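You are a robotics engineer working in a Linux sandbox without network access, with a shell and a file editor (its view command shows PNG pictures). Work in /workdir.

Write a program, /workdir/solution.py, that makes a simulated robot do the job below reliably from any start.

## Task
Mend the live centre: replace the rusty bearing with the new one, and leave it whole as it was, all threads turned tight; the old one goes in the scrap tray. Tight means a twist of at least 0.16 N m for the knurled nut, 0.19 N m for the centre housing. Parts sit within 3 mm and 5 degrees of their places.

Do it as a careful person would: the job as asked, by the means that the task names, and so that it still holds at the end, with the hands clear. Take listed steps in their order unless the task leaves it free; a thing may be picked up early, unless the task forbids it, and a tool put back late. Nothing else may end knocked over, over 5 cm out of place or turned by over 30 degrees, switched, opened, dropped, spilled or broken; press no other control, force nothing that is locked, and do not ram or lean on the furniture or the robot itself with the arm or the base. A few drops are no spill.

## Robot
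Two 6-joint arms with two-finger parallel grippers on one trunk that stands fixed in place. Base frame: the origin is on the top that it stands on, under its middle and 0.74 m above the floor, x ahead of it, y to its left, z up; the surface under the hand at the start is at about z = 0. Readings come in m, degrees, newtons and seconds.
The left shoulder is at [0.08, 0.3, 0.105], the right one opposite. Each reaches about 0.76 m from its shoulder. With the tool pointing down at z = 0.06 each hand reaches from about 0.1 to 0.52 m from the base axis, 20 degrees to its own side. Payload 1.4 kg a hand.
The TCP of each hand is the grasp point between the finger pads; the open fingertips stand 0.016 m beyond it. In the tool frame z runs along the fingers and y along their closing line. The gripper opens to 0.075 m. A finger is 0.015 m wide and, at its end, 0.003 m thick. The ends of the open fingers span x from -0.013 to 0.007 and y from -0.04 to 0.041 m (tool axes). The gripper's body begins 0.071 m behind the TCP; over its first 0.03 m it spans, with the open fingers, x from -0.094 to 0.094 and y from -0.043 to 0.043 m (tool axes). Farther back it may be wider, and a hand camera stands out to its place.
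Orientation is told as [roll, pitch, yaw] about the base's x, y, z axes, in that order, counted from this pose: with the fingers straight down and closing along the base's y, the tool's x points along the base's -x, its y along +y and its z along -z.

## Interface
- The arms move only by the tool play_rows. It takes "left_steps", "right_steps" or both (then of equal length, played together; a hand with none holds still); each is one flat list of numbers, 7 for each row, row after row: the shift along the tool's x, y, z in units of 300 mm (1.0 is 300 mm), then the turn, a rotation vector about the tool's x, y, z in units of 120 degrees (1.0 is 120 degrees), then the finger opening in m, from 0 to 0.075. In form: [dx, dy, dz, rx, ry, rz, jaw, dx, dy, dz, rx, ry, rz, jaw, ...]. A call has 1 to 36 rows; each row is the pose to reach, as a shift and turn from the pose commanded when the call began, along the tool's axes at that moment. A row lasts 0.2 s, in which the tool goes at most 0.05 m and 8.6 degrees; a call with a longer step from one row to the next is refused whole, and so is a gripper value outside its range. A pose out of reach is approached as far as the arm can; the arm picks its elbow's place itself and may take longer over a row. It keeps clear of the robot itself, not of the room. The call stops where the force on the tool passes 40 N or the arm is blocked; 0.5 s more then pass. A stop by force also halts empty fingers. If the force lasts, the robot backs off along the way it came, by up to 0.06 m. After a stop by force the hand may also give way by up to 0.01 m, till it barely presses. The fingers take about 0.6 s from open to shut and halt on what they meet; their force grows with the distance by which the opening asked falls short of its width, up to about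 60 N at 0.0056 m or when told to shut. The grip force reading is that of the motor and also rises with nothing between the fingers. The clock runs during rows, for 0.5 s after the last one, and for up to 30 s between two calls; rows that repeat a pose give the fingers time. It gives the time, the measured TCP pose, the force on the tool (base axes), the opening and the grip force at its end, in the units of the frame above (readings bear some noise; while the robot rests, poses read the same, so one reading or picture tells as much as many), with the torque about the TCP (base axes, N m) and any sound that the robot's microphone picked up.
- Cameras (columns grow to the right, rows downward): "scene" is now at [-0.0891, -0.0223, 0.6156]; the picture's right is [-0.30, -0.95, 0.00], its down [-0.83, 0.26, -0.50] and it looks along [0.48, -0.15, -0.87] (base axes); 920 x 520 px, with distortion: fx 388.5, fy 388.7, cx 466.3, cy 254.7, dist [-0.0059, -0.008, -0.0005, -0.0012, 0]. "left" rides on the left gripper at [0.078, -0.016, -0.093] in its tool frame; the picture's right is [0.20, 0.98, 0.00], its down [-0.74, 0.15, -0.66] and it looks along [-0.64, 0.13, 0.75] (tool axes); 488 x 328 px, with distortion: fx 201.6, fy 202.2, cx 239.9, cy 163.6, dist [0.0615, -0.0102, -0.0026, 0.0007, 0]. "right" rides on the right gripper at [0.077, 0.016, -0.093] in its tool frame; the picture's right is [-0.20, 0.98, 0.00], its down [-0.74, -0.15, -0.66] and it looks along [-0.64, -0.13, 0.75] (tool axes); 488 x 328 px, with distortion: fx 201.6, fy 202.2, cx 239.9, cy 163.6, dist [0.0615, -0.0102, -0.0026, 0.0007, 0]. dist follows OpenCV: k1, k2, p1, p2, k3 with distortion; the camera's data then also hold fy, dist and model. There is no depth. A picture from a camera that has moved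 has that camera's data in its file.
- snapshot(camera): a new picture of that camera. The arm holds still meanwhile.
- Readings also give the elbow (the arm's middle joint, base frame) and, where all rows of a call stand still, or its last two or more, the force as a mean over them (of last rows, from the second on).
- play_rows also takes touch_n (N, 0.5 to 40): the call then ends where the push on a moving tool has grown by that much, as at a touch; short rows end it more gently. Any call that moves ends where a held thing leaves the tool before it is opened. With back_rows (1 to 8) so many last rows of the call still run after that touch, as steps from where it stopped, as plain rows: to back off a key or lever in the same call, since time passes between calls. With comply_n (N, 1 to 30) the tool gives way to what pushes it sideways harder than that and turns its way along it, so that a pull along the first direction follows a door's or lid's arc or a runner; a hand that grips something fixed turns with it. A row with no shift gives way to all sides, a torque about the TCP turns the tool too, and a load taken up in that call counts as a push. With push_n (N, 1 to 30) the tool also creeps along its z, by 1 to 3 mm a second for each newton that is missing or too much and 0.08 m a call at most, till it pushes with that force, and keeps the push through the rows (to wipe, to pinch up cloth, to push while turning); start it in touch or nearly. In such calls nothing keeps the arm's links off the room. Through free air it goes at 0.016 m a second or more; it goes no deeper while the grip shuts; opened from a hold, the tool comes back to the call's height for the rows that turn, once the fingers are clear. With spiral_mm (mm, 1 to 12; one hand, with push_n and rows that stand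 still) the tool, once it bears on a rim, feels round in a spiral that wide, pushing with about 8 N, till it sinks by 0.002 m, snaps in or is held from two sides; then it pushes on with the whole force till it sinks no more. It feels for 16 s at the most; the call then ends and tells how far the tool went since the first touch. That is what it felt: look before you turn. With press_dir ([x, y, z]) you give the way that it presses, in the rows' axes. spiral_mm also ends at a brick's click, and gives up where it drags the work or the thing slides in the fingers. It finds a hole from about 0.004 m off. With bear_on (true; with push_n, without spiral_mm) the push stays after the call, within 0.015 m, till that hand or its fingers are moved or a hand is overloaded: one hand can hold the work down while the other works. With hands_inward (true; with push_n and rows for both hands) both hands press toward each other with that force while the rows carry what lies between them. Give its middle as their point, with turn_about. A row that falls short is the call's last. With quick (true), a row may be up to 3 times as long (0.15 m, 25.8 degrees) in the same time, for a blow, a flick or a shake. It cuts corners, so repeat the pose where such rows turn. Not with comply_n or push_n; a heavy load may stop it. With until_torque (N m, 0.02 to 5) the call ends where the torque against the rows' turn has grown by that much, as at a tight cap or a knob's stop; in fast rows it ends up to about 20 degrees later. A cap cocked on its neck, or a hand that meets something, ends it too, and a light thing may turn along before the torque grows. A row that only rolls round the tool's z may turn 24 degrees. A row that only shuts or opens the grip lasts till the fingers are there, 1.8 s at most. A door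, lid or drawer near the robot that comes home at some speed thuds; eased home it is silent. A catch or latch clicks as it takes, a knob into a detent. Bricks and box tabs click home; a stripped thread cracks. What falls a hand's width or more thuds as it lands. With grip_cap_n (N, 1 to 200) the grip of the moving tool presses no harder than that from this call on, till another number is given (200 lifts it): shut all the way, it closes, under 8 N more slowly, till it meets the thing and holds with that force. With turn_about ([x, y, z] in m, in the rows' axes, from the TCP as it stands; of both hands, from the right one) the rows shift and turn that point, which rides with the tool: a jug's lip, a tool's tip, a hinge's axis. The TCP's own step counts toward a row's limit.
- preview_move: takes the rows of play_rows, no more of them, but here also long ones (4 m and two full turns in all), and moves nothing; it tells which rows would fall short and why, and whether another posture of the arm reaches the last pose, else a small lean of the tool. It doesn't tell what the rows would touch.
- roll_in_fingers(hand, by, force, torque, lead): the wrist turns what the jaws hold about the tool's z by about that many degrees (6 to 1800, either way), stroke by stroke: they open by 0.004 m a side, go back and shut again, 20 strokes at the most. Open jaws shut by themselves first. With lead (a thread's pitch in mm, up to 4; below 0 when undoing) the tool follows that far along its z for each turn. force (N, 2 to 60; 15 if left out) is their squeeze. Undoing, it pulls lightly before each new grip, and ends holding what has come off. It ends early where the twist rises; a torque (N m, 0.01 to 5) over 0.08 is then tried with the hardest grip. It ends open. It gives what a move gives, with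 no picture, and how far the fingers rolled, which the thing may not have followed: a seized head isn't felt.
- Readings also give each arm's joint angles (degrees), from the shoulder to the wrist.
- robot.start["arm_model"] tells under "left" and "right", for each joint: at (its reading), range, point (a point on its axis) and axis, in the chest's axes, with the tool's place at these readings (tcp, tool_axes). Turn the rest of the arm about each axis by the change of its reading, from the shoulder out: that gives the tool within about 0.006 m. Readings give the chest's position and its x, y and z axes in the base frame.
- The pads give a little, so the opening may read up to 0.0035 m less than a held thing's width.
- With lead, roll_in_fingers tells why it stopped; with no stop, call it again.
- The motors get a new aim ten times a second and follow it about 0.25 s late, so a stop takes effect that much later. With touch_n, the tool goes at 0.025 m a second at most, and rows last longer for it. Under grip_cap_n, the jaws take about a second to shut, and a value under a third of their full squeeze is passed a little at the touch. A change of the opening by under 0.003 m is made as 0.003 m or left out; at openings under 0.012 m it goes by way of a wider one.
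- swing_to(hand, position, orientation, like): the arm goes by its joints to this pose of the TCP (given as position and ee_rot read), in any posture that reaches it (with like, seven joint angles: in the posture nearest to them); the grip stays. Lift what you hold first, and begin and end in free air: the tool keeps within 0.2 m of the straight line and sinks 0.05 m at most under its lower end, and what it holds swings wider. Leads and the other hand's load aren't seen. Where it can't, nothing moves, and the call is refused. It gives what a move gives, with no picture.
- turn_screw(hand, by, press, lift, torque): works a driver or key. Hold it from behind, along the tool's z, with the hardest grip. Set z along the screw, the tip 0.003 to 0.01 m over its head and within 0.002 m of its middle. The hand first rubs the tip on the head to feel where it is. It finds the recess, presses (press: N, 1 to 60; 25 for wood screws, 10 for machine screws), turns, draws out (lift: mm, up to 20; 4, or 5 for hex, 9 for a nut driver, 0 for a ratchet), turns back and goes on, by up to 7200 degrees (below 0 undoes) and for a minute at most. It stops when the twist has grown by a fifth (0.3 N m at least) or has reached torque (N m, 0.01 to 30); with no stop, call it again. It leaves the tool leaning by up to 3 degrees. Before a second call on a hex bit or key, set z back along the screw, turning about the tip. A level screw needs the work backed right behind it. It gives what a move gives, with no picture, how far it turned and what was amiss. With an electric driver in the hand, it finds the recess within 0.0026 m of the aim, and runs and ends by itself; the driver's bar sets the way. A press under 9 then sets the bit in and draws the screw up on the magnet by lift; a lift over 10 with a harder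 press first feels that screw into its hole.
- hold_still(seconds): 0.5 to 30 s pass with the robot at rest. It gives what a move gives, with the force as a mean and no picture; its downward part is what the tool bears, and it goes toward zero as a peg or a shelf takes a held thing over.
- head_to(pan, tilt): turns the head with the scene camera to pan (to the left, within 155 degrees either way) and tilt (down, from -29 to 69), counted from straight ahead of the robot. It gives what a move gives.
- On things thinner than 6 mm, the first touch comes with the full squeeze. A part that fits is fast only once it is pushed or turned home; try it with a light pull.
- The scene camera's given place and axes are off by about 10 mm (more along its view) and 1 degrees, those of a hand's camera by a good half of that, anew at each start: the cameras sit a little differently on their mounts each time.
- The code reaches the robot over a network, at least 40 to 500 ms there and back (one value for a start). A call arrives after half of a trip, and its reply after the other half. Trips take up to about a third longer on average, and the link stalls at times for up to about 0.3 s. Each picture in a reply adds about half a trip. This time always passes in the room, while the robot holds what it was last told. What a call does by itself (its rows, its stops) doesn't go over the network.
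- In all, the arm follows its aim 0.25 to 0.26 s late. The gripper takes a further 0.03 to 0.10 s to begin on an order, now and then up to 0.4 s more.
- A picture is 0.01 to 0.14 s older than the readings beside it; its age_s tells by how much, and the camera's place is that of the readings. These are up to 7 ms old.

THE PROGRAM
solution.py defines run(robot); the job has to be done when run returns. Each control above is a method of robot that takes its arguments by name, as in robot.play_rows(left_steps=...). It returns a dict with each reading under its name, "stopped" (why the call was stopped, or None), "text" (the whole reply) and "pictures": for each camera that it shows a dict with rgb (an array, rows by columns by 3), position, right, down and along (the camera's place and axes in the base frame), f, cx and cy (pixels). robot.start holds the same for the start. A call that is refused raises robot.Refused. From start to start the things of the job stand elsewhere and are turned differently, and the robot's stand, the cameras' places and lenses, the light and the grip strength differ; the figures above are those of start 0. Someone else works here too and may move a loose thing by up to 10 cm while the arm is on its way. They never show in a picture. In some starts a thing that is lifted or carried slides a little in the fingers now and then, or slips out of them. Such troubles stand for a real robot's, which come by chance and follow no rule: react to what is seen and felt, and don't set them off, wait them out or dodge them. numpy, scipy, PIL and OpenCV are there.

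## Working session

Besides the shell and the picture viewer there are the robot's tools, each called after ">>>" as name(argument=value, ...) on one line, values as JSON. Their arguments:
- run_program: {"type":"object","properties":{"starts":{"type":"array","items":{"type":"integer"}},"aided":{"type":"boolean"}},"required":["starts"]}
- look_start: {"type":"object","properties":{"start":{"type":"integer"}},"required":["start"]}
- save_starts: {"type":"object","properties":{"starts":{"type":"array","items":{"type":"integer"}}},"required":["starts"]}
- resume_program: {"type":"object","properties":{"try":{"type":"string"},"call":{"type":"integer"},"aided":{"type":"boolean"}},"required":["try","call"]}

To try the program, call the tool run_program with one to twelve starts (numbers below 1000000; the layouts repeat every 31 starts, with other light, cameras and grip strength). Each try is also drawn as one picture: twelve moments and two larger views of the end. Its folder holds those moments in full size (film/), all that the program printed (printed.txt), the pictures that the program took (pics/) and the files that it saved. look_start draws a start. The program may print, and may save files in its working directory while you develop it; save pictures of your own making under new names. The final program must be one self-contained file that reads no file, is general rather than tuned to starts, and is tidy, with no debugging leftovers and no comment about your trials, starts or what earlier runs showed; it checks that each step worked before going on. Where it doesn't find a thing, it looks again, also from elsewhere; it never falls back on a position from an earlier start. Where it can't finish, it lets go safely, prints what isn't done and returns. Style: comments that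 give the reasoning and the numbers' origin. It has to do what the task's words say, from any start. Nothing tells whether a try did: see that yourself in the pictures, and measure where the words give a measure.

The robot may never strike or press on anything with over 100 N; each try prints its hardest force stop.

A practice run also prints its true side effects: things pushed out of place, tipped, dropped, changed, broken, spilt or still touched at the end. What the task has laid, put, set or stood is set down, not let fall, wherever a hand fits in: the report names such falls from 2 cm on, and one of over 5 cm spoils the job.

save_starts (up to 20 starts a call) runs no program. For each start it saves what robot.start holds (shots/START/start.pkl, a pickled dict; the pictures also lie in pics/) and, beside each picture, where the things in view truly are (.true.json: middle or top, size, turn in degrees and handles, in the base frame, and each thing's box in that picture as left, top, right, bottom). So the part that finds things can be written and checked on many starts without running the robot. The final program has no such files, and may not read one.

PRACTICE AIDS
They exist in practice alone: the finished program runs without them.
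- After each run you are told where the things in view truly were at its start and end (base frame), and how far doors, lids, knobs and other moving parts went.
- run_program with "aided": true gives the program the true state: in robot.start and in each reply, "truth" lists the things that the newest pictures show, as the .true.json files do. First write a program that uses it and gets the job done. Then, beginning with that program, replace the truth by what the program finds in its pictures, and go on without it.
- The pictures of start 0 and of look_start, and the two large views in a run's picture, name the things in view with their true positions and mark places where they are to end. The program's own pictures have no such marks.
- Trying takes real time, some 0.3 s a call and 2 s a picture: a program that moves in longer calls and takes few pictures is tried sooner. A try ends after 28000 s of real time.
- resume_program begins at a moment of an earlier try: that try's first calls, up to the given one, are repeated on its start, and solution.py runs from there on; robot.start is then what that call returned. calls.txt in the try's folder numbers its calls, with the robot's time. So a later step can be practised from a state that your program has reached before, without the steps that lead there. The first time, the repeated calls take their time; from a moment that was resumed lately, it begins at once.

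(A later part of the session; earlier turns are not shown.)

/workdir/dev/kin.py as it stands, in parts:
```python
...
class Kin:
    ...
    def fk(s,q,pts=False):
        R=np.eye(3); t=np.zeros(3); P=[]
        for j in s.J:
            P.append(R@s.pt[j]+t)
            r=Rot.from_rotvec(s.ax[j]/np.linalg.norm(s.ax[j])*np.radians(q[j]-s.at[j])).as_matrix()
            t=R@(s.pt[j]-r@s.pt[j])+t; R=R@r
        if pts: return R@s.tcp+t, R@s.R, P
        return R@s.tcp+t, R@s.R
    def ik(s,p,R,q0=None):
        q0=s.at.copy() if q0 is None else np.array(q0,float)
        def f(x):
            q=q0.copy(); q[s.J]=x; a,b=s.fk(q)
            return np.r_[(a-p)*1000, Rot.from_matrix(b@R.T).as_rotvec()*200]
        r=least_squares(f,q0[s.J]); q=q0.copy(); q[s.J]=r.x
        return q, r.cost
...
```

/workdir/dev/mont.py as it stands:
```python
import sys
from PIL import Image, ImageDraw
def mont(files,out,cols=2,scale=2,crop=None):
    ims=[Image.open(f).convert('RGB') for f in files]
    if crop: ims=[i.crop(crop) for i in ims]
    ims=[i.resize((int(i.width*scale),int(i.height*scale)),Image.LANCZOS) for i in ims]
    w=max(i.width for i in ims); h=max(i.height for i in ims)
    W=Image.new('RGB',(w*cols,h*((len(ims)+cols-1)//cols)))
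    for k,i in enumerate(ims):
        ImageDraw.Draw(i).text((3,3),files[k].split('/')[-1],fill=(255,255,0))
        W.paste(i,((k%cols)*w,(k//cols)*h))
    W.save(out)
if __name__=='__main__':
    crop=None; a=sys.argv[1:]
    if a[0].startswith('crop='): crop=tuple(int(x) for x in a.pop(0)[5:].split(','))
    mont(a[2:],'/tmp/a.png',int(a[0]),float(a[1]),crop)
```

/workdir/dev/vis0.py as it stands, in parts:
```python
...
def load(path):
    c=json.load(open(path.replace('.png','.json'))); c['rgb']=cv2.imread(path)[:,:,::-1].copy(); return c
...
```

```bash
cd /workdir/dev; cat > /tmp/an.py <<'E'
import sys; sys.path.insert(0,'/workdir/dev')
from kin import *
import matplotlib
E
python3 /tmp/an.py; cat > /tmp/an.py <<'E'
import sys; sys.path.insert(0,'/workdir/dev')
from kin import *
np.set_printoptions(precision=1,suppress=True,linewidth=200)
R0=np.diag([-1.,1,-1])
def rot_of(e): return Rot.from_euler('xyz',e,degrees=True).as_matrix()@R0
for s in (0,9,5):
    D=pickle.load(open(f'/workdir/runs/006_start{s}/log.pkl','rb')); st=D['start']; L=D['log']; side=L[0]['side']
    k=Kin(st['arm_model'][side],np.array(st['chest position'])); prev=None
    print('start',s)
    for e in L:
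        if e['tag']=='snap': continue
        q=np.array(e['r'][side+'_joint angles']); p,R=k.fk(q)
        qc,c=k.ik(e['cp'],e['cR'],q)
        qm,c=k.ik(np.array(e['r'][side+'_position']),rot_of(e['r'][side+'_ee_rot']),q)
        print(e['tag'][:4].ljust(4),'dqc',(qc-(prev if prev is not None else qc))[k.J],'err',(q-qc)[k.J],'fkerr',(p-e['r'][side+'_position'])*1000, 'perr',(e['r'][side+'_position']-e['cp'])*1000)
        prev=qc
E
python3 /tmp/an.py
```

```text
start 0
swin dqc [0. 0. 0. 0. 0. 0.] err [ 0.2 -0.9  0.  -2.5  3.5  2.2] fkerr [-0.1 -0.  -0.1] perr [ -1.3 -10.7   4.5]
swin dqc [110.2 -26.6  12.4  -0.5  22.5  45.9] err [-0.6  0.1 -0.9  0.5 -2.1 -2.1] fkerr [-0.6 -0.3  0.2] perr [-2.6  1.   3.2]
hold dqc [-0. -0. -0.  0. -0. -0.] err [-0.4  0.1 -0.8  0.5 -0.8 -0.7] fkerr [-0.2 -0.3 -0.2] perr [-1.1 -0.2  3.1]
hold dqc [ 0.  0.  0. -0.  0.  0.] err [-0.2  0.1 -0.8  0.5 -0.8 -0.7] fkerr [-0.4 -0.1 -0. ] perr [-1.4 -0.1  2.9]
to   dqc [-0.1 -6.6 10.9  5.6  0.  -0.1] err [-0.9  0.5 -0.7 -1.3 -0.3 -1.7] fkerr [-0.3  0.3 -0. ] perr [5.6 5.2 4. ]
to   dqc [ 0.1  5.6 10.2 -5.8  0.1  0.1] err [ 1.8 -0.5 -0.7  1.5  1.7  2.2] fkerr [-0.5 -0.2 -0. ] perr [-1.6 -4.1  3.3]
to   dqc [  0.1  27.2 -15.3   3.    0.    0.1] err [ 0.4 -0.4  1.5 -1.1  1.   0.9] fkerr [-0.2 -0.4 -0. ] perr [ 0.6 -1.1 -5.1]
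to   dqc [-1.1 -0.7  2.  -1.3 -0.  -1.1] err [ 0.5  0.2 -0.5  0.2  0.9  1. ] fkerr [-0.3 -0.   0. ] perr [1.4 0.9 1.4]
to   dqc [ 3.6  0.9 -2.7  1.8  0.   3.6] err [-0.3 -0.7  1.4 -1.   0.9 -1.1] fkerr [-0.2 -0.1 -0.3] perr [ 3.1 -3.2 -3.8]
to   dqc [-2.5  0.6  0.4 -1.  -0.  -2.5] err [ 0.6 -0.6  0.8 -0.   0.8  1.3] fkerr [-0.4  0.   0. ] perr [-1.7 -2.9 -1.4]
to   dqc [-1.   0.7  0.7 -1.4 -0.  -1. ] err [ 0.6 -0.4  0.   1.2  0.9  1.1] fkerr [-0.1  0.3 -0. ] perr [-2.6 -5.   2. ]
to   dqc [-1.5 -2.2  0.   2.2 -0.  -1.5] err [ 0.8  1.1  0.1 -0.6  0.9  1.2] fkerr [-0.4 -0.1 -0.1] perr [ 1.7  3.2 -3.5]
to   dqc [ 4.5  1.2 -0.5 -0.8  0.   4.5] err [-0.6 -0.4  0.6  0.2  0.8 -1.5] fkerr [-0.   0.2  0.1] perr [ 3.  -5.7 -1. ]
to   dqc [-1.4 -1.3  2.1 -0.8 -0.  -1.4] err [ 0.4  1.  -1.1  1.   0.8  0.3] fkerr [-0.3 -0.  -0.1] perr [1.5 0.3 2.6]
to   dqc [ 1.2  0.7 -1.9  1.2  0.   1.2] err [-0.5  0.2  0.9 -0.2  0.8 -0.9] fkerr [-0.5 -0.1 -0.1] perr [ 3.4 -3.9 -3.7]
to   dqc [-2.5  0.1 -0.9  0.8 -0.  -2.5] err [ 0.3  0.2  1.4 -0.9  0.8  0.9] fkerr [-0.2  0.3  0.1] perr [ 0.3 -1.7 -6.5]
to   dqc [-0.7  1.4 -0.3 -1.1 -0.  -0.7] err [ 0.1 -0.7  1.1  0.3  0.8  0.7] fkerr [-0.3 -0.1 -0.2] perr [-1.4 -5.6 -1.8]
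to   dqc [ 0.4 -1.6  2.4 -0.8  0.   0.4] err [-0.2  0.9 -1.   1.   0.8 -0.1] fkerr [-0.5 -0.2 -0.1] perr [ 3.3 -0.9  2.4]
to   dqc [ 0.2  0.5 -0.8  0.3  0.   0.2] err [-0.3  0.3 -0.2  0.7  0.8 -0.1] fkerr [-0.4 -0.2 -0. ] perr [ 2.2 -3.3  0.3]
to   dqc [ 1.7  0.9 -2.1  1.2  0.   1.7] err [-0.3 -0.6  1.3 -0.4  0.8 -0.9] fkerr [-0.4  0.1 -0. ] perr [ 2.1 -4.8 -3.1]
to   dqc [-0.2 -1.4  2.4 -1.1 -0.  -0.2] err [-0.2  0.7 -0.9  0.6  0.8 -0.6] fkerr [-0.4 -0.2 -0.5] perr [ 4.  -0.1  2.3]
hold dqc [-0. -0. -0.  0. -0. -0.] err [-0.1  0.6 -0.8  0.6  0.8 -0.6] fkerr [-0.5 -0.1 -0.2] perr [ 3.7 -0.4  1.9]
to   dqc [  7.5  -1.8   1.6   0.2  -0.  -32.5] err [-0.4  0.7 -1.1  0.4  0.7  4.1] fkerr [-0.2 -0.3  0. ] perr [1.  0.9 2.7]
to   dqc [  6.1  -4.9   3.3   1.6  -0.  -33.9] err [-0.3  0.7 -0.8 -1.   0.7  3.5] fkerr [-0.2 -0.1 -0.5] perr [3.  4.3 2.1]
to   dqc [-14.4   6.7  -4.6  -2.1   0.   65.6] err [ 0.8 -0.5  1.1  0.9  0.7 -3.1] fkerr [-0.4  0.2 -0.2] perr [-1.7 -8.5 -1.9]
to   dqc [-8.3 -1.8  1.3  0.5  0.  31.7] err [ 0.5  0.7 -0.4  0.3  0.7 -4.1] fkerr [-0.2  0.  -0.2] perr [ 2.2 -3.1 -0.2]
to   dqc [-6.1 -4.9  3.3  1.6  0.  33.9] err [ 0.8  0.5 -1.  -0.7  0.8 -3. ] fkerr [-0.3 -0.  -0. ] perr [4.1 2.4 2.2]
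to   dqc [ 14.4   6.7  -4.6  -2.1  -0.  -65.6] err [-0.5 -0.6  1.   1.1  0.7  3.7] fkerr [-0.3 -0.  -0.2] perr [-3.6 -7.9 -1.2]
start 9
swin dqc [0. 0. 0. 0. 0. 0.] err [-0.5 -1.1 -1.7  1.8 -1.4 -0.1] fkerr [ 0.  -0.1  0.1] perr [-6.5  0.7 12.6]
swin dqc [ 60.  -21.5  17.   -0.4  -0.8  -1.3] err [-0.6  0.6 -0.7  0.2  0.1  0.9] fkerr [ 0.  -0.2 -0.3] perr [2.7 0.8 1.5]
hold dqc [ 0.  0. -0.  0. -0.  0.] err [-0.4  0.6 -0.7  0.2  0.2  0.8] fkerr [-0.2  0.  -0.2] perr [2.4 0.9 1.4]
hold dqc [0. 0. 0. 0. 0. 0.] err [-0.4  0.6 -0.7  0.2  0.2  0.8] fkerr [-0.1  0.   0. ] perr [2.3 0.9 1.2]
to   dqc [ 0.  -5.2 11.8  3.4 -0.   0. ] err [-0.1  1.  -1.1 -0.9  0.1  1.1] fkerr [-0.1 -0.1 -0.1] perr [3.6 7.4 3.7]
to   dqc [-0.   8.6  4.9 -3.4 -0.  -0. ] err [-0.3 -0.5 -0.9  1.5 -0.2  0.9] fkerr [ 0.  -0.3 -0. ] perr [-1.9 -2.5  5.4]
to   dqc [ -0.   27.1 -27.1  14.9  -0.   -0. ] err [-0.4 -1.1  1.6 -2.2 -0.5  0.3] fkerr [ 0.   0.2 -0.2] perr [ 1.4  2.3 -2.2]
to   dqc [-0.7 -0.7  2.3 -1.6 -0.  -0.7] err [ 0.1 -0.4 -0.4  0.1 -0.5  0.8] fkerr [-0.   0.3 -0.2] perr [-1.9  1.5  3.4]
to   dqc [ 2.3  0.9 -3.1  2.2  0.   2.3] err [-0.2 -1.3  1.7 -1.6 -0.5 -1.1] fkerr [-0.3 -0.1 -0.2] perr [ 0.4 -0.5 -1.4]
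to   dqc [-1.6  0.6  0.1 -0.7 -0.  -1.6] err [ 0.8 -1.3  1.5 -0.9 -0.5  0.5] fkerr [-0.2 -0.1 -0. ] perr [-6.3  0.  -0.5]
to   dqc [-0.7  0.7  0.4 -1.1 -0.  -0.7] err [ 0.5 -1.4  1.1  0.  -0.4  0.8] fkerr [-0.   0.3  0.1] perr [-6.3 -3.1  2. ]
to   dqc [-0.9 -2.4  1.2  1.2 -0.  -0.9] err [ 0.6  0.9 -0.1 -1.  -0.4  1. ] fkerr [0.2 0.5 0.1] perr [-1.8  6.4 -4.7]
to   dqc [ 2.9  1.4 -1.2 -0.2  0.   2.9] err [-0.5 -0.4  1.1 -0.8 -0.5 -1.4] fkerr [ 0.   0.4 -0.2] perr [ 1.3 -2.  -2.6]
to   dqc [-0.9 -1.3  2.8 -1.4 -0.  -0.9] err [ 0.1  0.9 -0.2  0.4 -0.4 -0.3] fkerr [ 0.2  0.1 -0.4] perr [-1.7  0.3 -2.4]
to   dqc [ 0.8  0.7 -2.2  1.5  0.   0.8] err [-0.4  0.3  1.7 -0.8 -0.4 -1. ] fkerr [ 0.1 -0.1 -0.2] perr [-0.2 -2.7 -7.9]
to   dqc [-1.6  0.  -0.8  0.8 -0.  -1.6] err [ 0.6  0.2  1.6 -1.4 -0.4  0.4] fkerr [0.4 0.3 0.2] perr [-3.9  2.3 -7.7]
to   dqc [-0.5  1.5 -1.  -0.5 -0.  -0.5] err [ 0.6 -1.2  1.4 -0.9 -0.4  0.8] fkerr [ 0.2  0.3 -0. ] perr [-5.5 -0.2 -0.4]
to   dqc [ 0.3 -1.6  3.1 -1.5  0.   0.3] err [ 0.2  0.3 -0.6  0.4 -0.4  0.4] fkerr [ 0.3 -0.1 -0. ] perr [-1.9  1.9  1. ]
to   dqc [ 0.1  0.5 -1.   0.5  0.   0.1] err [ 0.1 -0.2  0.6 -0.  -0.4  0.3] fkerr [-0.  0. -0.] perr [-2.5 -1.1 -1. ]
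to   dqc [ 1.1  1.  -2.6  1.6  0.   1.1] err [-0.5 -1.1  1.4 -1.4 -0.4 -0.8] fkerr [ 0.2 -0.3 -0.2] perr [ 1.4 -0.8 -0.7]
to   dqc [-0.1 -1.4  3.1 -1.7 -0.  -0.1] err [-0.3  0.2 -0.7  0.2 -0.4 -0.6] fkerr [ 0.1 -0.1  0.1] perr [1.4 1.2 1.5]
hold dqc [-0.  0. -0.  0.  0. -0.] err [-0.2  0.2 -0.5  0.2 -0.4 -0.6] fkerr [ 0.   0.1 -0.2] perr [0.7 0.6 1. ]
to   dqc [  4.8  -2.    2.7  -0.6  -0.  -35.2] err [-0.2  1.9 -1.   1.  -0.4  4.4] fkerr [-0.1 -0.1  0.1] perr [-2.8  0.8 -4. ]
to   dqc [  3.5  -5.3   5.8  -0.5  -0.  -36.5] err [-0.4  1.1 -0.9  1.  -0.4  2.9] fkerr [ 0.3  0.1 -0.3] perr [-1.  -2.4 -0.8]
to   dqc [-8.8  7.3 -8.2  0.9  0.  71.2] err [ 0.4 -1.2  1.4  0.1 -0.4 -2.7] fkerr [ 0.3 -0.3  0.2] perr [-4.5 -5.1  0.2]
to   dqc [-5.3 -2.   2.3 -0.3  0.  34.7] err [ 0.5  0.9 -1.1  0.4 -0.4 -3.3] fkerr [0.2 0.3 0. ] perr [-0.5  1.9  0.7]
to   dqc [-3.5 -5.3  5.8 -0.5 -0.  36.5] err [ 0.5  1.3 -1.   0.9 -0.4 -4.3] fkerr [-0.  -0.1 -0.1] perr [-3.3 -0.2 -0.5]
to   dqc [  8.8   7.3  -8.2   0.9   0.  -71.2] err [-0.4 -1.2  1.3  0.  -0.4  3.9] fkerr [0.2 0.2 0.1] perr [-5.2 -4.3  0.6]
start 5
swin dqc [0. 0. 0. 0. 0. 0.] err [-0.7 -0.7 -0.1  1.4 -1.1 -0.4] fkerr [-0.3 -0.3 -0. ] perr [-6.7  0.3  1.3]
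swin dqc [ 32.8 -23.3   8.5   9.8  -0.9  -1.6] err [-0.5 -0.  -0.9 -1.4  0.2  0.8] fkerr [-0.3 -0.1 -0.2] perr [6.1 2.7 7.3]
hold dqc [-0.  0. -0.  0.  0. -0.] err [-0.3 -0.  -0.8 -1.1  0.2  0.6] fkerr [-0.1 -0.  -0.3] perr [4.7 2.2 6.3]
hold dqc [0. 0. 0. 0. 0. 0.] err [-0.3 -0.  -0.8 -1.1  0.2  0.6] fkerr [-0.  -0.  -0.1] perr [4.6 2.2 6.1]
to   dqc [ 0.  -6.6 10.9  5.7  0.   0. ] err [ 0.4  0.8 -1.4 -2.   0.3  1. ] fkerr [-0.3 -0.   0.3] perr [9.4 7.  7.7]
to   dqc [-0.   5.5 10.4 -5.8 -0.  -0. ] err [ 0.7  0.2 -1.6  1.2  0.1  0.7] fkerr [ 0.  -0.2  0.2] perr [-1.5  1.   6.2]
to   dqc [ -0.   27.2 -14.9   2.7  -0.   -0. ] err [ 0.  -0.  -0.2 -1.5 -0.2  0.2] fkerr [-0.1 -0.2  0.2] perr [ 5.6  4.9 -0.3]
to   dqc [-1.2 -0.3  1.7 -1.4  0.  -1.2] err [ 0.2  0.2 -2.   0.2 -0.2  0.9] fkerr [-0.3 -0.3  0.1] perr [4.4 5.3 6.6]
to   dqc [ 3.7 -0.4 -1.7  2.1 -0.   3.7] err [-0.5  0.6 -0.3 -1.3 -0.2 -1.2] fkerr [ 0.2  0.  -0. ] perr [ 6.4  3.  -1.2]
to   dqc [-1.9  1.3 -0.1 -1.2  0.  -1.9] err [ 0.5 -0.2 -0.3 -0.1 -0.2  1. ] fkerr [ 0.   0.1 -0.1] perr [-0.8  2.9  1.7]
to   dqc [-0.5  0.9  0.5 -1.5  0.  -0.5] err [ 0.4 -0.2 -0.8  1.3 -0.2  0.9] fkerr [-0.1 -0.   0. ] perr [-3.6  0.6  4.4]
to   dqc [-2.7 -1.5 -0.6  2.   0.  -2.7] err [ 0.5  1.2 -0.3 -0.4 -0.2  1.3] fkerr [-0.5 -0.1  0. ] perr [ 2.3  4.6 -2.4]
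to   dqc [ 4.9 -0.4  0.7 -0.3 -0.   4.9] err [-0.7  1.6 -1.1 -0.2 -0.2 -1.5] fkerr [0.1 0.1 0.2] perr [ 6.4  1.6 -0.4]
to   dqc [-2.  -0.7  1.7 -1.   0.  -2. ] err [ 0.4  1.6 -2.5  0.6 -0.2  0.9] fkerr [0.2 0.  0.3] perr [4.9 6.3 5.1]
to   dqc [ 1.4  0.2 -1.6  1.4 -0.   1.4] err [-0.7  1.4 -0.8 -0.6 -0.2 -0.5] fkerr [ 0.1 -0.4  0.1] perr [ 6.3  2.8 -1.1]
to   dqc [-2.4  0.9 -1.5  0.5  0.  -2.4] err [ 0.2  0.5 -0.4 -0.9 -0.2  0.8] fkerr [-0.2 -0.2  0. ] perr [ 4.   5.1 -0.4]
to   dqc [ 0.2  1.5 -0.3 -1.2 -0.   0.2] err [ 0.  -0.1 -0.4  0.1 -0.2  0.4] fkerr [-0.1 -0.2 -0.1] perr [0.1 1.4 2. ]
to   dqc [-0.4 -1.6  2.4 -0.8  0.  -0.4] err [ 0.3  1.3 -2.4  0.8 -0.2  0.7] fkerr [-0.  -0.   0.4] perr [4.3 5.3 5.7]
to   dqc [ 0.4  0.4 -0.7  0.3 -0.   0.4] err [-0.1  0.9 -1.7  0.5 -0.2  0.3] fkerr [0.2 0.1 0.4] perr [3.6 3.  4. ]
to   dqc [ 1.9  0.3 -1.6  1.4 -0.   1.9] err [-0.7  0.6 -0.3 -0.6 -0.2 -1.1] fkerr [-0.  -0.1  0.1] perr [ 4.8  1.  -1.1]
to   dqc [-0.8 -1.2  2.3 -1.1  0.  -0.8] err [-0.1  1.7 -2.5  0.2 -0.2 -0.1] fkerr [-0.1 -0.1 -0. ] perr [7.8 5.7 4.9]
hold dqc [0. 0. 0. 0. 0. 0.] err [-0.1  1.7 -2.5  0.2 -0.2 -0.1] fkerr [0.1 0.1 0.1] perr [7.6 5.5 4.8]
to   dqc [  7.7  -1.6   1.4   0.2   0.  -32.3] err [-0.6  1.6 -2.6  0.1 -0.2  3.9] fkerr [0.2 0.3 0.2] perr [5.  6.7 5.4]
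to   dqc [  6.2  -4.9   3.2   1.7   0.  -33.8] err [-0.5  1.5 -2.3 -1.1 -0.1  2.1] fkerr [-0.1  0.2  0.1] perr [8.3 8.6 5.1]
to   dqc [-14.6   6.7  -4.5  -2.2  -0.   65.4] err [ 0.4  0.  -0.6  0.9 -0.2 -3.5] fkerr [ 0.2 -0.   0.2] perr [-0.8 -1.6  2.6]
to   dqc [-8.4 -1.8  1.3  0.5 -0.  31.6] err [ 0.4  1.7 -1.8  0.5 -0.2 -4. ] fkerr [-0.1 -0.3  0. ] perr [4.3 1.2 2.8]
to   dqc [-6.3 -4.9  3.2  1.7  0.  33.7] err [ 0.7  1.7 -2.5 -1.  -0.2 -3.2] fkerr [-0.2  0.1  0.1] perr [10.5  5.4  5.7]
to   dqc [ 14.6   6.7  -4.5  -2.2  -0.  -65.4] err [-0.6 -0.2 -0.4  1.  -0.2  3.5] fkerr [0.  0.  0.4] perr [-3.2 -0.2  2.3]Traceback (most recent call last):
  File "/tmp/an.py", line 3, in <module>
    import matplotlib
ModuleNotFoundError: No module named 'matplotlib'
```

```bash
cd /workdir; ls runs/006_start1/pics | tr '\n' ' '; f=""; for s in 0 1 4 9; do for p in $(ls runs/006_start$s/pics/*.png | grep -v 000_ | sed -n '1p;2p;5p'); do f="$f $p"; done; done; python3 dev/mont.py 3 1.1 $f
```

```text
000_left.json 000_left.png 000_right.json 000_right.png 000_scene.json 000_scene.png 007_left.json 007_left.png 009_left.json 009_left.png 011_left.json 011_left.png 032_left.json 032_left.png 034_left.json 034_left.png 036_left.json 036_left.png 039_left.json 039_left.png 041_left.json 041_left.png 043_left.json 043_left.png 
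```

View /tmp/a.png

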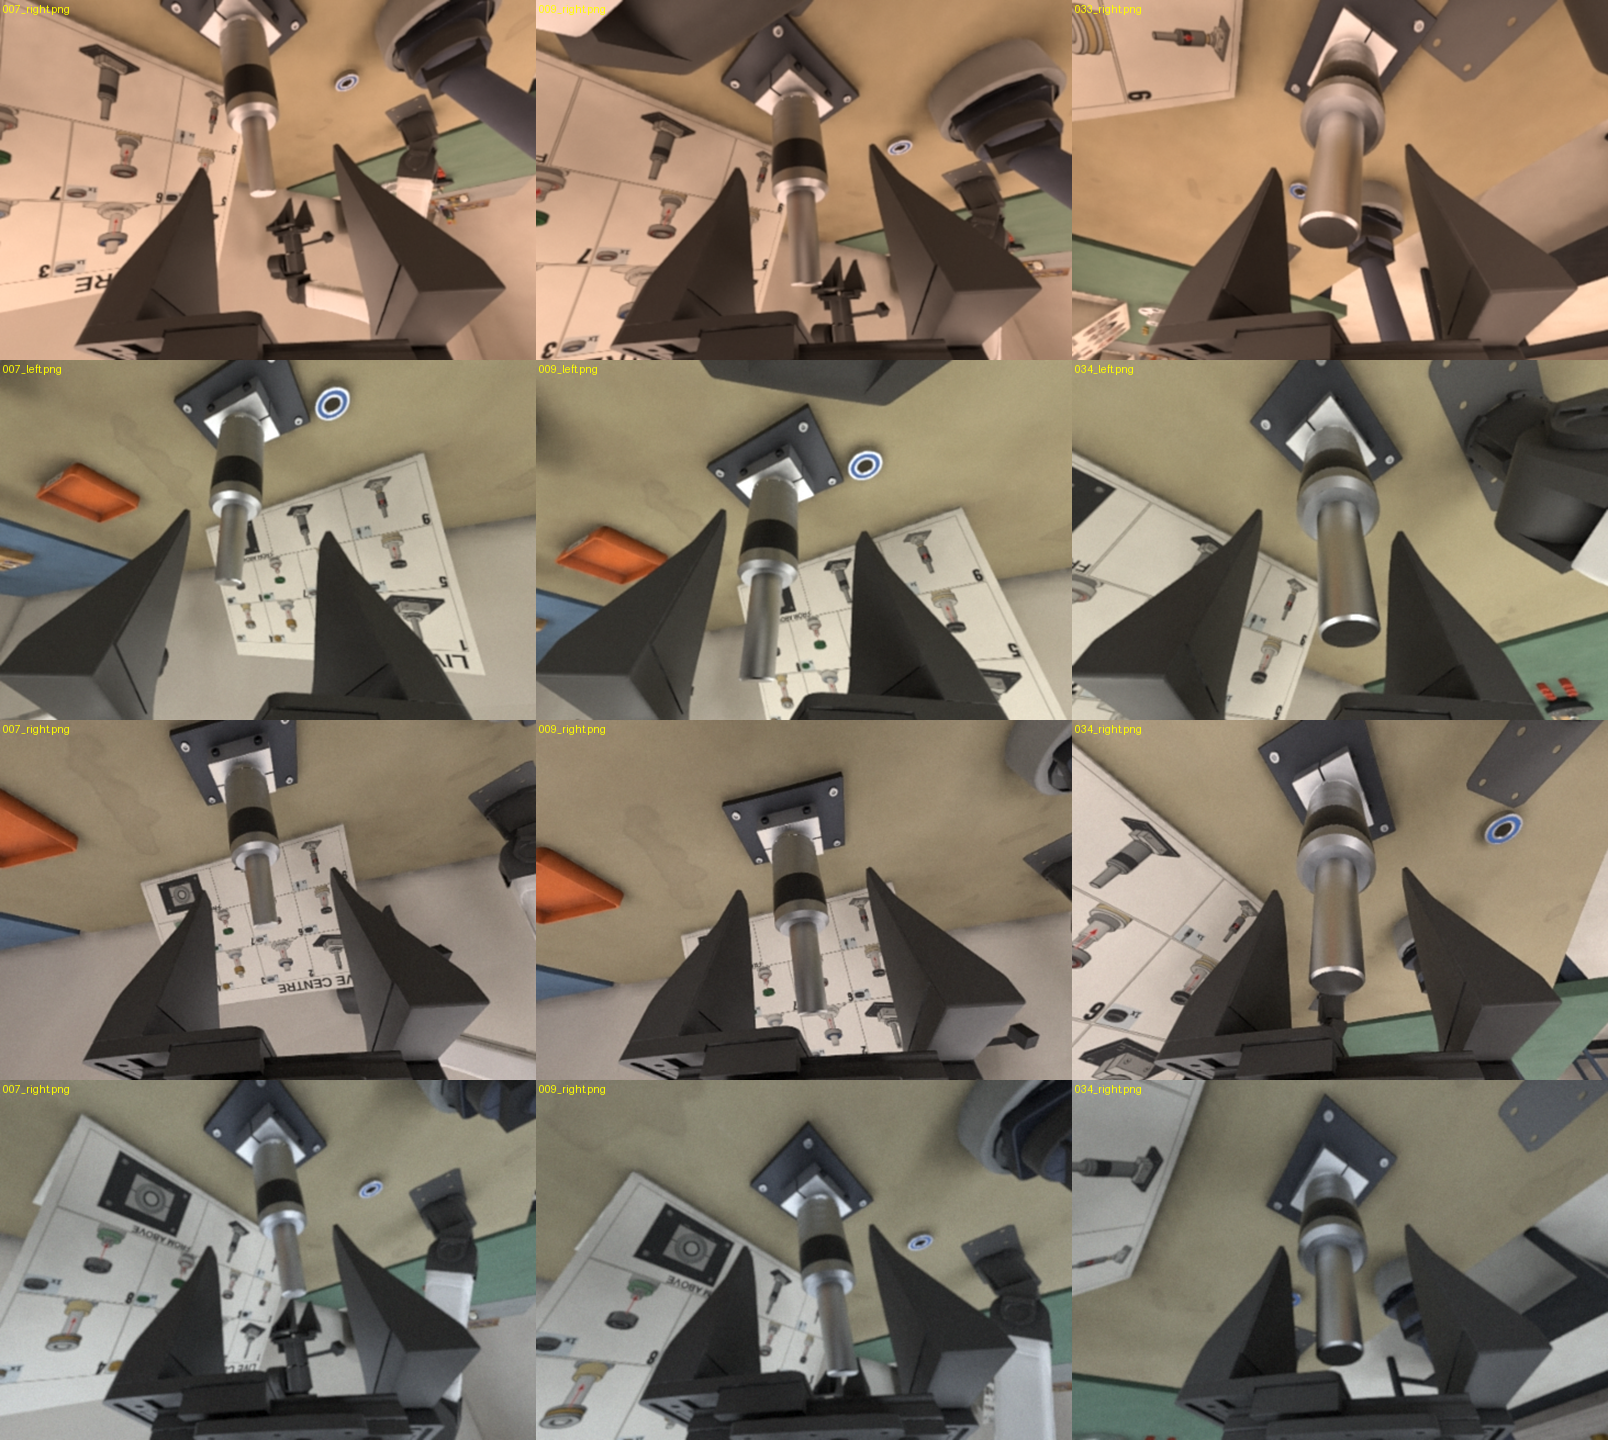

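```bash
cd /workdir/dev; cat > lib2.py <<'E'
import numpy as np, json, pickle, time, cv2
from scipy.spatial.transform import Rotation as Rot
UP=np.array([0,0,1.]); R0=np.diag([-1.,1,-1])
LOG=[]; OUT=open('out.txt','w')
def say(*a): print(*a,file=OUT,flush=True)
def rotv(v): return cv2.Rodrigues(np.asarray(v,float))[0]
def vecof(R): return Rot.from_matrix(R).as_rotvec()
def rot_of(e): return Rot.from_euler('xyz',e,degrees=True).as_matrix()@R0
def eul_of(R): return Rot.from_matrix(R@R0.T).as_euler('xyz',degrees=True)
def rz(d): return rotv([0,0,np.radians(d)])
def tool(yaw,tilt=0): return rz(yaw)@rotv([0,-np.radians(tilt),0])@R0
J=[0,1,3,4,5,6]
class Chain:
    def __init__(s,m,chest):
        s.at=np.array(m['at'])[J]; s.rng=np.array(m['range'])[J]; s.pt=np.array(m['point'])[J]+chest
        s.ax=np.array(m['axis'])[J]; s.ax/=np.linalg.norm(s.ax,axis=1)[:,None]
        s.tcp=np.array(m['tcp'])+chest; u,_,v=np.linalg.svd(np.array(m['tool_axes']).T); s.R=u@v
    def fk(s,q,full=False):
        R=np.eye(3); t=np.zeros(3); P=[]; A=[]
        for j in range(6):
            P.append(R@s.pt[j]+t); A.append(R@s.ax[j])
            r=rotv(s.ax[j]*np.radians(q[j]-s.at[j])); t=R@(s.pt[j]-r@s.pt[j])+t; R=R@r
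        p=R@s.tcp+t
        return (p,R@s.R,np.array(P),np.array(A)) if full else (p,R@s.R)
    def ik(s,p,R,q):
        q=np.array(q,float)
        for i in range(60):
            a,b,P,A=s.fk(q,True); e=np.r_[p-a,vecof(R@b.T)]
            if np.abs(e).max()<1e-6: return q
            Jm=np.vstack([np.cross(A,a-P).T,A.T]); d=np.degrees(np.linalg.solve(Jm.T@Jm+1e-7*np.eye(6),Jm.T@e))
            q+=d*min(1,20/np.abs(d).max())
        return None
class Arm:
    def __init__(s,robot,side,r=None,start=None):
        start=start or robot.start
        s.rb=robot; s.side=side; s.k=Chain(start['arm_model'][side],np.array(start['chest position'])); s.r=r or start; s.jaw=s.get('opening'); s.read()
        s.qc=s.q.copy(); s.lag=np.array([[.5,1,1.1,1.1,.9,1],[-.5,-1,-1.1,-1.1,-.9,-1]]); s.dir=np.zeros(6)
    def get(s,k): return s.r[s.side+'_'+k]
    def read(s):
        s.p=np.array(s.get('position')); s.R=rot_of(s.get('ee_rot')); s.q=np.array(s.get('joint angles'))[J]
        s.F=np.array(s.get('contact_force')); s.T=np.array(s.get('ft_torque'))
    def take(s,r,tag=''):
        s.r=r; s.read(); g=s.get
        if 'commanded pose is now the measured' in r['text']: s.qc=s.q.copy()
        say(f"[{tag}] t={r['clock']} p={g('position')} e={g('ee_rot')} F={g('contact_force')} T={g('ft_torque')} o={g('opening')} g={g('grip_force')} q={s.q.tolist()} lag={(s.qc-s.q).round(1).tolist()}")
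        extra=[l for l in r['text'].split('\n') if not l.startswith(('left_','right_','clock','chest','head pan','truth','right joints allow','left joints allow','stops so far'))]
        if extra: say('    TEXT:',extra)
        LOG.append(dict(tag=tag,side=s.side,qc=s.qc.copy(),r={k:v for k,v in r.items() if k not in('pictures','truth')}))
        return r
    def swing(s,p,R,like=None):
        q=s.k.ik(np.array(p,float),R,s.q if like is None else like); l=np.zeros(7); l[J]=q
        r=s.rb.swing_to(hand=s.side,position=[float(x) for x in p],orientation=[float(x) for x in eul_of(R)],like=[float(x) for x in l]); s.qc=q
        return s.take(r,'swing')
    def play(s,Q,jaws,tag='play',**kw):
        """commanded joints, one row each"""
        for i0 in range(0,len(Q),36):
            cp,cR=s.k.fk(s.qc); rows=[]
            for q,jw in zip(Q[i0:i0+36],jaws[i0:i0+36]):
                p,R=s.k.fk(q); rows+=list(cR.T@(p-cp)/0.3)+list(np.degrees(vecof(cR.T@R))/120)+[jw]
            r=s.rb.play_rows(**{s.side+'_steps':[float(x) for x in rows]},**kw); s.qc=np.array(q); s.jaw=jw
            s.take(r,tag)
            if r['stopped']: break
        return r
    def follow(s,poses,jaw=None,hold=0,learn=True,tag='move',**kw):
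        jaw=s.jaw if jaw is None else jaw
        q=s.q.copy(); off=s.qc-s.q; Q=[]; start=q.copy(); ref=q.copy(); d=np.zeros(6); run=np.zeros(6)
        for p,R in poses:
            qn=s.k.ik(np.array(p,float),R,q)
            if qn is None or np.any(qn<s.k.rng[:,0]) or np.any(qn>s.k.rng[:,1]): raise RuntimeError(f'out of reach {p} {qn}')
            for j in range(6):
                if abs(qn[j]-ref[j])>0.08:
                    sg=np.sign(qn[j]-ref[j]); run[j]=abs(qn[j]-ref[j])+(run[j] if sg==d[j] else 0); d[j]=sg; off[j]=s.lag[int(sg<0),j]; ref[j]=qn[j]
            Q.append(np.clip(qn+off,s.k.rng[:,0]+.1,s.k.rng[:,1]-.1)); q=qn
        Q+=[Q[-1]]*hold
        if not any(k in kw for k in('comply_n','push_n','touch_n')): kw['quick']=True
        r=s.play(Q,[jaw]*len(Q),tag,**kw)
        say('      miss',(s.q-q).round(2),((s.p-poses[-1][0])*1000).round(1))
        if learn and not r['stopped']:
            for j in range(6):
                if d[j]: s.lag[int(d[j]<0),j]+=0.7*np.clip(q[j]-s.q[j],-1,1)*(1 if run[j]<8 or hold else 0.3)
        return r
    def line(s,p,R=None,step=0.03,ang=8,ease=True,**kw):
        R=s.R if R is None else R; p=np.array(p,float); p0,Rs=s.p,s.R; w=vecof(R@Rs.T)
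        n=int(max(1,np.ceil(np.linalg.norm(p-p0)/step),np.ceil(np.degrees(np.linalg.norm(w))/ang)))
        f=np.arange(1,n+1)/n
        if ease and n>1: f=np.r_[f[:-1],1-0.25/n,1]
        return s.follow([(p0+(p-p0)*t,rotv(w*t)@Rs) for t in f],**kw)
    def settle(s,p,R,tol=0.0008,tries=3):
        for i in range(tries):
            if np.linalg.norm(s.p-p)<tol: break
            s.line(p,R,hold=1,tag='settle')
    def grip(s,jaw,n=1,**kw):
        return s.play([s.qc]*n,[jaw]*n,'grip',**kw)
    def wait(s,t): return s.take(s.rb.hold_still(seconds=t),'hold')
    def snap(s,cam=None):
        cam=cam or s.side; r=s.rb.snapshot(camera=cam)
        LOG.append(dict(tag='snap',side=s.side,cam=cam,pic=r['pictures'][cam],truth=r.get('truth'),qc=s.qc.copy(),r={k:v for k,v in s.r.items() if k not in('pictures','truth')}))
        T=r.get('truth')
        if T: say('TRUTH','; '.join(f"{t['name']} {t.get('centre')} sz{t.get('size')} yaw{t.get('yaw')} tilt{t.get('tilt')} z{t.get('foot_top_z')}" for t in T if t['name'] not in('leaflet','scrap','scrap tray')))
        return r
def dump(robot,**k):
    pickle.dump(dict(log=LOG,start=robot.start,**k),open('log.pkl','wb'))
E
cat > e4.py <<'E'
def run(robot):
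    try: main(robot)
    finally: dump(robot)
def main(robot):
    a=Arm(robot,'right')
    H=np.array([0.1905,-0.1125,0]); az=55.6; u=rz(az)[:,0]
    a.swing(a.p*[1,1,0]+UP*0.24,tool(0,30))
    a.swing(H-u*0.03+UP*0.235,tool(az,30))
    a.line(H+UP*0.165,tool(az,8)); a.settle(H+UP*0.165,tool(az,8)); a.snap()
    z=0.165; A=80
    def arc(y0,y1,z0,z1,n,**kw):
        return a.follow([(H+UP*(z0+(z1-z0)*t),tool(az+y0+(y1-y0)*t,8)) for t in np.r_[np.arange(1,n)/n,1-.3/n,1]],learn=False,**kw)
    arc(0,-A,z,z,4,jaw=0.05)
    for i in range(8):
        a.grip(0.0,grip_cap_n=200)
        if i==0:
            for k in range(4): arc(-A+3*k,-A+3*k+3,z,z,1,hold=1,tag='break')
            arc(-A+12,A,z,z+0.0007,8,tag='turn')
        else: arc(-A,A,z,z+0.0007,8,tag='turn')
        z+=0.0007
        a.grip(0.05)
        if i in(0,4,7): a.snap()
        arc(A,-A if i<7 else 0,z,z,8,tag='back')
    R=tool(az,35); a.line(H+UP*0.168,R); a.settle(H+UP*0.168,R); a.snap()
    a.grip(0.0); a.wait(0.5); a.snap()
    a.line(H+UP*0.19,R,step=0.01); a.snap()
    a.line(H+UP*0.23,R,step=0.01); a.snap()
    a.line(H+UP*0.27,R,step=0.01); a.wait(0.5); a.snap()
    robot.head_to(pan=-15,tilt=60); a.snap('scene')
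E
cat lib2.py e4.py > ../solution.py
```

```text
(no output)
```

>>> run_program(starts=[2], aided=true)

```text
start 2: the program ran to its end; ended at 83 s after 64 calls; force stops 0; side effects: lc housing is still touched; picture: runs/007_start2/film.png
truly, at the start (base frame, m): new bearing middle [0.187, 0.076, 0.006], turned 82.0 degrees; centre housing middle [0.19, -0.11, 0.124], turned -90.0 degrees; scrap top [0.2, -0.44, 0.004], turned -88.0 degrees; scrap tray middle [0.2, -0.44, 0.013], turned -88.0 degrees; leaflet middle [0.391, -0.203, 0.133], turned -94.0 degrees
truly, at the end (base frame, m): new bearing middle [0.187, 0.076, 0.006], turned 82.0 degrees; brass sleeve middle [0.19, -0.11, 0.07], turned -90.0 degrees; thrust race middle [0.19, -0.11, 0.083], turned -90.0 degrees; red bearing middle [0.19, -0.11, 0.102], turned -90.0 degrees; green seal middle [0.19, -0.11, 0.11], turned -90.0 degrees; knurled nut middle [0.19, -0.11, 0.121], turned -90.0 degrees; centre housing middle [0.182, -0.114, 0.226], turned 98.0 degrees; rusty bearing middle [0.19, -0.11, 0.058], turned -90.0 degrees; scrap top [0.2, -0.44, 0.004], turned -88.0 degrees; leaflet middle [0.391, -0.203, 0.133], turned -94.0 degrees; scrap tray middle [0.2, -0.44, 0.013], turned -88.0 degrees
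```

```bash
cd /workdir; d=$(ls -d runs/* | tail -1); cut -c1-250 $d/out.txt | sed 's/new bearing[^;]*;//' | awk 'NR<36 || NR>78'
```

```text
[swing] t=0.9 p=[0.2363, -0.4707, 0.2436] e=[-3.5, -29.6, -1.1] F=[-0.2, 2.5, -1.7] T=[-0.11, -0.03, -0.05] o=0.075 g=0.0 q=[-50.3, -14.3, 90.5, 80.7, 70.5, -44.2] lag=[-0.3, 0.8, -0.0, 2.2, -3.2, -2.3]
[swing] t=2.9 p=[0.1713, -0.1381, 0.2359] e=[0.6, -29.0, 57.1] F=[1.4, -0.1, 2.3] T=[-0.05, 0.06, 0.02] o=0.075 g=0.0 q=[54.5, -26.9, 100.5, 77.5, 88.1, -2.3] lag=[0.4, -0.7, 0.9, -1.3, 1.6, 1.7]
[move] t=4.3 p=[0.1885, -0.1125, 0.1637] e=[-0.1, -7.7, 56.1] F=[-0.8, -2.0, -1.6] T=[0.03, 0.02, 0.06] o=0.075 g=0.0 q=[55.7, -6.6, 101.1, 77.8, 90.0, -0.4] lag=[-0.0, 1.0, -1.4, 1.0, 0.8, 1.0]
      miss [ 0.5  -0.03  0.28  0.05  0.06  0.  ] [-2.   0.  -1.3]
[settle] t=5.3 p=[0.191, -0.1135, 0.1646] e=[-0.1, -7.8, 55.3] F=[-1.4, -0.9, -1.2] T=[0.03, 0.0, 0.03] o=0.075 g=0.1 q=[55.0, -6.5, 100.9, 77.9, 90.1, -0.3] lag=[-0.3, 1.0, -1.4, 0.9, 0.7, 0.9]
      miss [-0.2   0.07  0.08  0.15  0.16  0.1 ] [ 0.5 -1.  -0.4]
[settle] t=6.3 p=[0.1899, -0.1116, 0.1652] e=[0.1, -8.0, 55.7] F=[-1.2, -2.4, -1.9] T=[-0.03, 0.02, -0.04] o=0.075 g=0.1 q=[55.3, -6.5, 100.7, 77.8, 89.8, -0.4] lag=[0.0, 0.9, -1.3, -1.1, -0.8, -1.0]
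      miss [ 0.1   0.07 -0.12  0.05 -0.14  0.  ] [-0.6  0.9  0.2]
[settle] t=7.3 p=[0.1912, -0.1137, 0.1631] e=[-0.2, -7.7, 55.7] F=[-1.3, 0.2, 0.7] T=[-0.03, 0.05, -0.03] o=0.075 g=0.1 q=[55.1, -6.5, 101.2, 77.6, 90.1, -0.6] lag=[-0.3, 0.8, 0.7, -1.0, 0.7, -0.8]
      miss [-0.1   0.07  0.38 -0.15  0.16 -0.2 ] [ 0.7 -1.2 -1.9]
TRUTH  centre housing [0.19, -0.11, 0.124] sz[0.047, 0.047, 0.156] yaw-90.0 tilt0 z[0.046, 0.202]
[move] t=9.0 p=[0.1901, -0.1135, 0.1645] e=[-0.3, -7.8, -22.7] F=[1.2, 2.1, 1.4] T=[0.08, 0.03, 0.05] o=0.05 g=0.1 q=[50.1, -8.2, 102.2, 84.0, 97.5, 72.7] lag=[-0.2, -1.1, 0.8, 1.1, 1.0, 2.8]
      miss [-0.12  0.13  0.01 -0.01 -0.21 -1.78] [-0.4 -1.  -0.5]
[grip] t=10.2 p=[0.1907, -0.112, 0.1643] e=[0.1, -7.8, -24.5] F=[0.1, 2.3, 1.2] T=[0.12, -0.03, 0.18] o=0.0227 g=59.5 q=[50.1, -8.3, 102.3, 83.8, 97.5, 74.5] lag=[-0.2, -1.0, 0.7, 1.3, 1.0, 1.0]
[break] t=11.3 p=[0.1906, -0.1109, 0.1648] e=[0.4, -7.8, -23.5] F=[-1.4, 2.8, -7.6] T=[-0.35, 0.27, -0.4] o=0.0227 g=59.1 q=[50.2, -8.3, 102.2, 83.5, 97.4, 73.6] lag=[0.2, -1.0, -1.5, -1.0, 0.9, -3.1]
      miss [-0.1  -0.08  0.1  -0.1  -0.19  2.07] [ 0.1  1.6 -0.2]
[break] t=12.5 p=[0.1905, -0.1109, 0.1645] e=[0.2, -7.7, -20.5] F=[-3.5, -1.6, -2.2] T=[0.02, -0.04, -0.43] o=0.0227 g=59.0 q=[50.3, -8.0, 102.0, 83.2, 97.2, 70.6] lag=[0.2, 0.9, -1.3, -1.1, 1.0, -3.0]
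      miss [-0.09  0.11 -0.01  0.01 -0.25  2.01] [ 0.   1.6 -0.5]
[break] t=13.7 p=[0.1901, -0.1106, 0.1645] e=[0.0, -7.6, -17.5] F=[-2.0, 0.8, -4.3] T=[-0.15, 0.1, -0.36] o=0.0227 g=58.8 q=[50.5, -7.7, 101.8, 83.1, 97.0, 67.9] lag=[0.1, 0.6, -1.2, -1.4, 1.0, -3.2]
      miss [ 0.01  0.31 -0.13  0.3  -0.29  2.23] [-0.4  1.9 -0.5]
[break] t=14.9 p=[0.1901, -0.1111, 0.1648] e=[0.2, -7.5, -14.6] F=[-1.7, 3.4, -4.7] T=[-0.48, 0.18, -0.3] o=0.0227 g=58.9 q=[50.4, -7.8, 101.8, 82.6, 96.7, 64.8] lag=[0.3, -1.1, -1.2, -1.3, 1.2, -3.0]
      miss [-0.2   0.1  -0.04  0.19 -0.42  2.03] [-0.4  1.4 -0.2]
[turn] t=17.3 p=[0.1956, -0.1162, 0.1664] e=[-0.1, -6.7, 133.3] F=[3.2, -0.2, 0.1] T=[0.28, -0.14, -0.07] o=0.0228 g=59.2 q=[59.4, -8.0, 101.8, 84.4, 83.6, -73.8] lag=[0.8, -1.3, 1.1, 1.0, -2.1, -2.5]
      miss [-0.73  0.32 -0.22  0.11  1.35  1.54] [ 5.1 -3.7  0.7]
[grip] t=18.3 p=[0.1909, -0.1145, 0.1662] e=[0.1, -8.0, 135.3] F=[1.6, 1.2, 1.3] T=[-0.03, -0.06, -0.05] o=0.0497 g=0.0 q=[59.7, -8.5, 102.1, 84.5, 82.2, -75.4] lag=[0.5, -0.8, 0.8, 0.9, -0.7, -0.9]
TRUTH  centre housing [0.19, -0.11, 0.125] sz[0.047, 0.047, 0.156] yaw68.0 tilt0 z[0.047, 0.203]
[back] t=20.8 p=[0.1909, -0.1125, 0.1659] e=[-0.1, -7.8, -22.8] F=[1.5, 2.5, 1.5] T=[0.05, -0.02, 0.03] o=0.0497 g=0.1 q=[50.1, -8.1, 101.7, 84.1, 97.5, 72.7] lag=[-0.2, -1.2, 1.1, 1.1, 1.0, 2.8]
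      miss [-0.12  0.2  -0.3  -0.07 -0.21 -1.78] [0.4 0.  0.2]
[grip] t=21.8 p=[0.1911, -0.112, 0.1659] e=[0.0, -7.9, -24.4] F=[1.2, 2.5, 2.0] T=[-0.1, 0.01, 0.08] o=0.0227 g=58.9 q=[50.1, -8.1, 101.7, 84.2, 97.6, 74.4] lag=[-0.2, -1.2, 1.1, 1.0, 0.9, 1.1]
[turn] t=24.1 p=[0.1957, -0.116, 0.1677] e=[-0.3, -6.7, 133.0] F=[4.1, 2.1, 3.9] T=[-0.14, 0.27, -0.11] o=0.0227 g=58.8 q=[59.5, -8.2, 101.5, 84.4, 83.6, -73.4] lag=[0.7, -1.1, 1.2, 1.1, -2.1, -2.9]
      miss [-0.63  0.1  -0.33 -0.04  1.35  1.94] [ 5.2 -3.5  1.3]
[grip] t=25.1 p=[0.1899, -0.1138, 0.1658] e=[0.3, -7.7, 135.4] F=[2.1, 1.8, 1.1] T=[0.02, -0.04, -0.05] o=0.0497 g=0.0 q=[60.2, -8.3, 102.0, 84.6, 82.5, -75.1] lag=[0.0, -1.0, 0.7, 0.9, -1.0, -1.2]
[back] t=27.5 p=[0.1894, -0.1125, 0.1664] e=[-0.3, -7.7, -22.6] F=[1.5, 1.9, 1.0] T=[0.04, 0.0, 0.08] o=0.0497 g=0.1 q=[50.3, -8.0, 101.6, 84.4, 97.5, 72.8] lag=[-0.4, -1.3, 1.1, 1.0, 1.0, 2.7]
      miss [ 0.08  0.28 -0.22  0.07 -0.21 -1.68] [-1.1  0.  -0. ]
[grip] t=28.5 p=[0.1901, -0.1115, 0.1664] e=[-0.1, -7.8, -24.3] F=[0.8, 3.5, 1.0] T=[0.11, -0.04, 0.1] o=0.0227 g=59.2 q=[50.3, -8.0, 101.6, 84.5, 97.5, 74.5] lag=[-0.4, -1.3, 1.1, 0.9, 1.0, 1.0]
[settle] t=72.8 p=[0.1914, -0.1128, 0.1677] e=[-0.1, -35.1, 55.5] F=[0.4, 1.1, 2.6] T=[-0.06, 0.05, 0.04] o=0.0505 g=0.1 q=[54.8, -31.6, 121.7, 54.9, 89.7, -0.6] lag=[-0.0, -0.9, 1.1, -1.3, 0.8, 0.8]
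      miss [-0.2  -0.01  0.12 -0.11  0.04 -0.11] [ 0.9 -0.3 -0.3]
TRUTH  centre housing [0.19, -0.11, 0.129] sz[0.047, 0.047, 0.156] yaw99.0 tilt0 z[0.051, 0.207]
[grip] t=74.1 p=[0.1917, -0.1133, 0.1672] e=[-0.3, -35.1, 55.5] F=[1.3, 0.7, 2.9] T=[-0.05, 0.1, 0.03] o=0.0227 g=59.2 q=[54.9, -31.7, 121.8, 54.8, 90.0, -0.5] lag=[-0.1, -0.8, 1.0, -1.2, 0.5, 0.7]
[hold] t=75.2 p=[0.1917, -0.1133, 0.1672] e=[-0.3, -35.1, 55.5] F=[1.3, 0.5, 1.7] T=[-0.06, 0.08, 0.04] o=0.0227 g=58.7 q=[54.9, -31.7, 121.8, 54.8, 90.0, -0.5] lag=[-0.1, -0.8, 1.0, -1.2, 0.5, 0.7]
TRUTH  centre housing [0.189, -0.109, 0.129] sz[0.047, 0.047, 0.156] yaw99.0 tilt1 z[0.05, 0.207]
[move] t=76.7 p=[0.188, -0.1174, 0.1768] e=[-0.1, -32.1, 55.7] F=[0.4, -0.3, -9.9] T=[0.11, -0.08, 0.01] o=0.0227 g=58.7 q=[54.9, -29.6, 117.5, 60.0, 89.7, -0.7] lag=[0.2, -0.1, -3.1, 0.5, -0.5, 0.9]
      miss [-0.1   0.63  1.72  0.55  0.04 -0.21] [ -2.5  -4.9 -13.2]
TRUTH  centre housing [0.186, -0.114, 0.137] sz[0.047, 0.047, 0.156] yaw98.0 tilt2 z[0.058, 0.217]
[move] t=78.8 p=[0.1863, -0.1186, 0.2211] e=[0.0, -32.1, 55.8] F=[0.2, -0.7, -9.4] T=[0.03, -0.1, 0.02] o=0.0227 g=59.0 q=[54.9, -26.5, 105.2, 69.2, 89.5, -0.7] lag=[0.3, -0.3, -2.8, -1.0, -0.3, 0.9]
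      miss [-0.1   0.43  0.76  1.71 -0.16 -0.21] [-4.2 -6.1 -8.9]
TRUTH  thrust race [0.19, -0.11, 0.083] sz[0.032, 0.032, 0.012] yaw-90.0 tilt0 z[0.077, 0.089]; centre housing [0.184, -0.114, 0.182] sz[0.047, 0.047, 0.156] yaw98.
[move] t=80.7 p=[0.1856, -0.1188, 0.2638] e=[0.2, -32.4, 55.3] F=[0.1, -1.7, -10.2] T=[-0.01, 0.0, 0.03] o=0.0227 g=59.5 q=[55.1, -22.2, 92.0, 77.9, 89.8, -0.1] lag=[0.1, -0.5, -2.5, -2.1, 0.7, 0.5]
      miss [0.1  0.31 0.28 2.11 0.14 0.39] [-4.9 -6.3 -6.2]
[hold] t=81.8 p=[0.1853, -0.1193, 0.2642] e=[0.2, -32.3, 55.3] F=[-1.0, -2.2, -9.2] T=[0.02, -0.03, 0.0] o=0.0227 g=58.8 q=[55.1, -22.2, 91.8, 78.1, 89.7, -0.1] lag=[0.1, -0.5, -2.3, -2.3, 0.8, 0.5]
TRUTH  knurled nut [0.19, -0.11, 0.121] sz[0.03, 0.03, 0.012] yaw-90.0 tilt0 z[0.115, 0.127]; centre housing [0.182, -0.114, 0.225] sz[0.047, 0.047, 0.156] yaw98.0 
TRUTH  brass sleeve [0.19, -0.11, 0.07] sz[0.026, 0.026, 0.014] yaw-90.0 tilt0 z[0.063, 0.077]; thrust race [0.19, -0.11, 0.083] sz[0.032, 0.032, 0.012] yaw-90.0 ti
```

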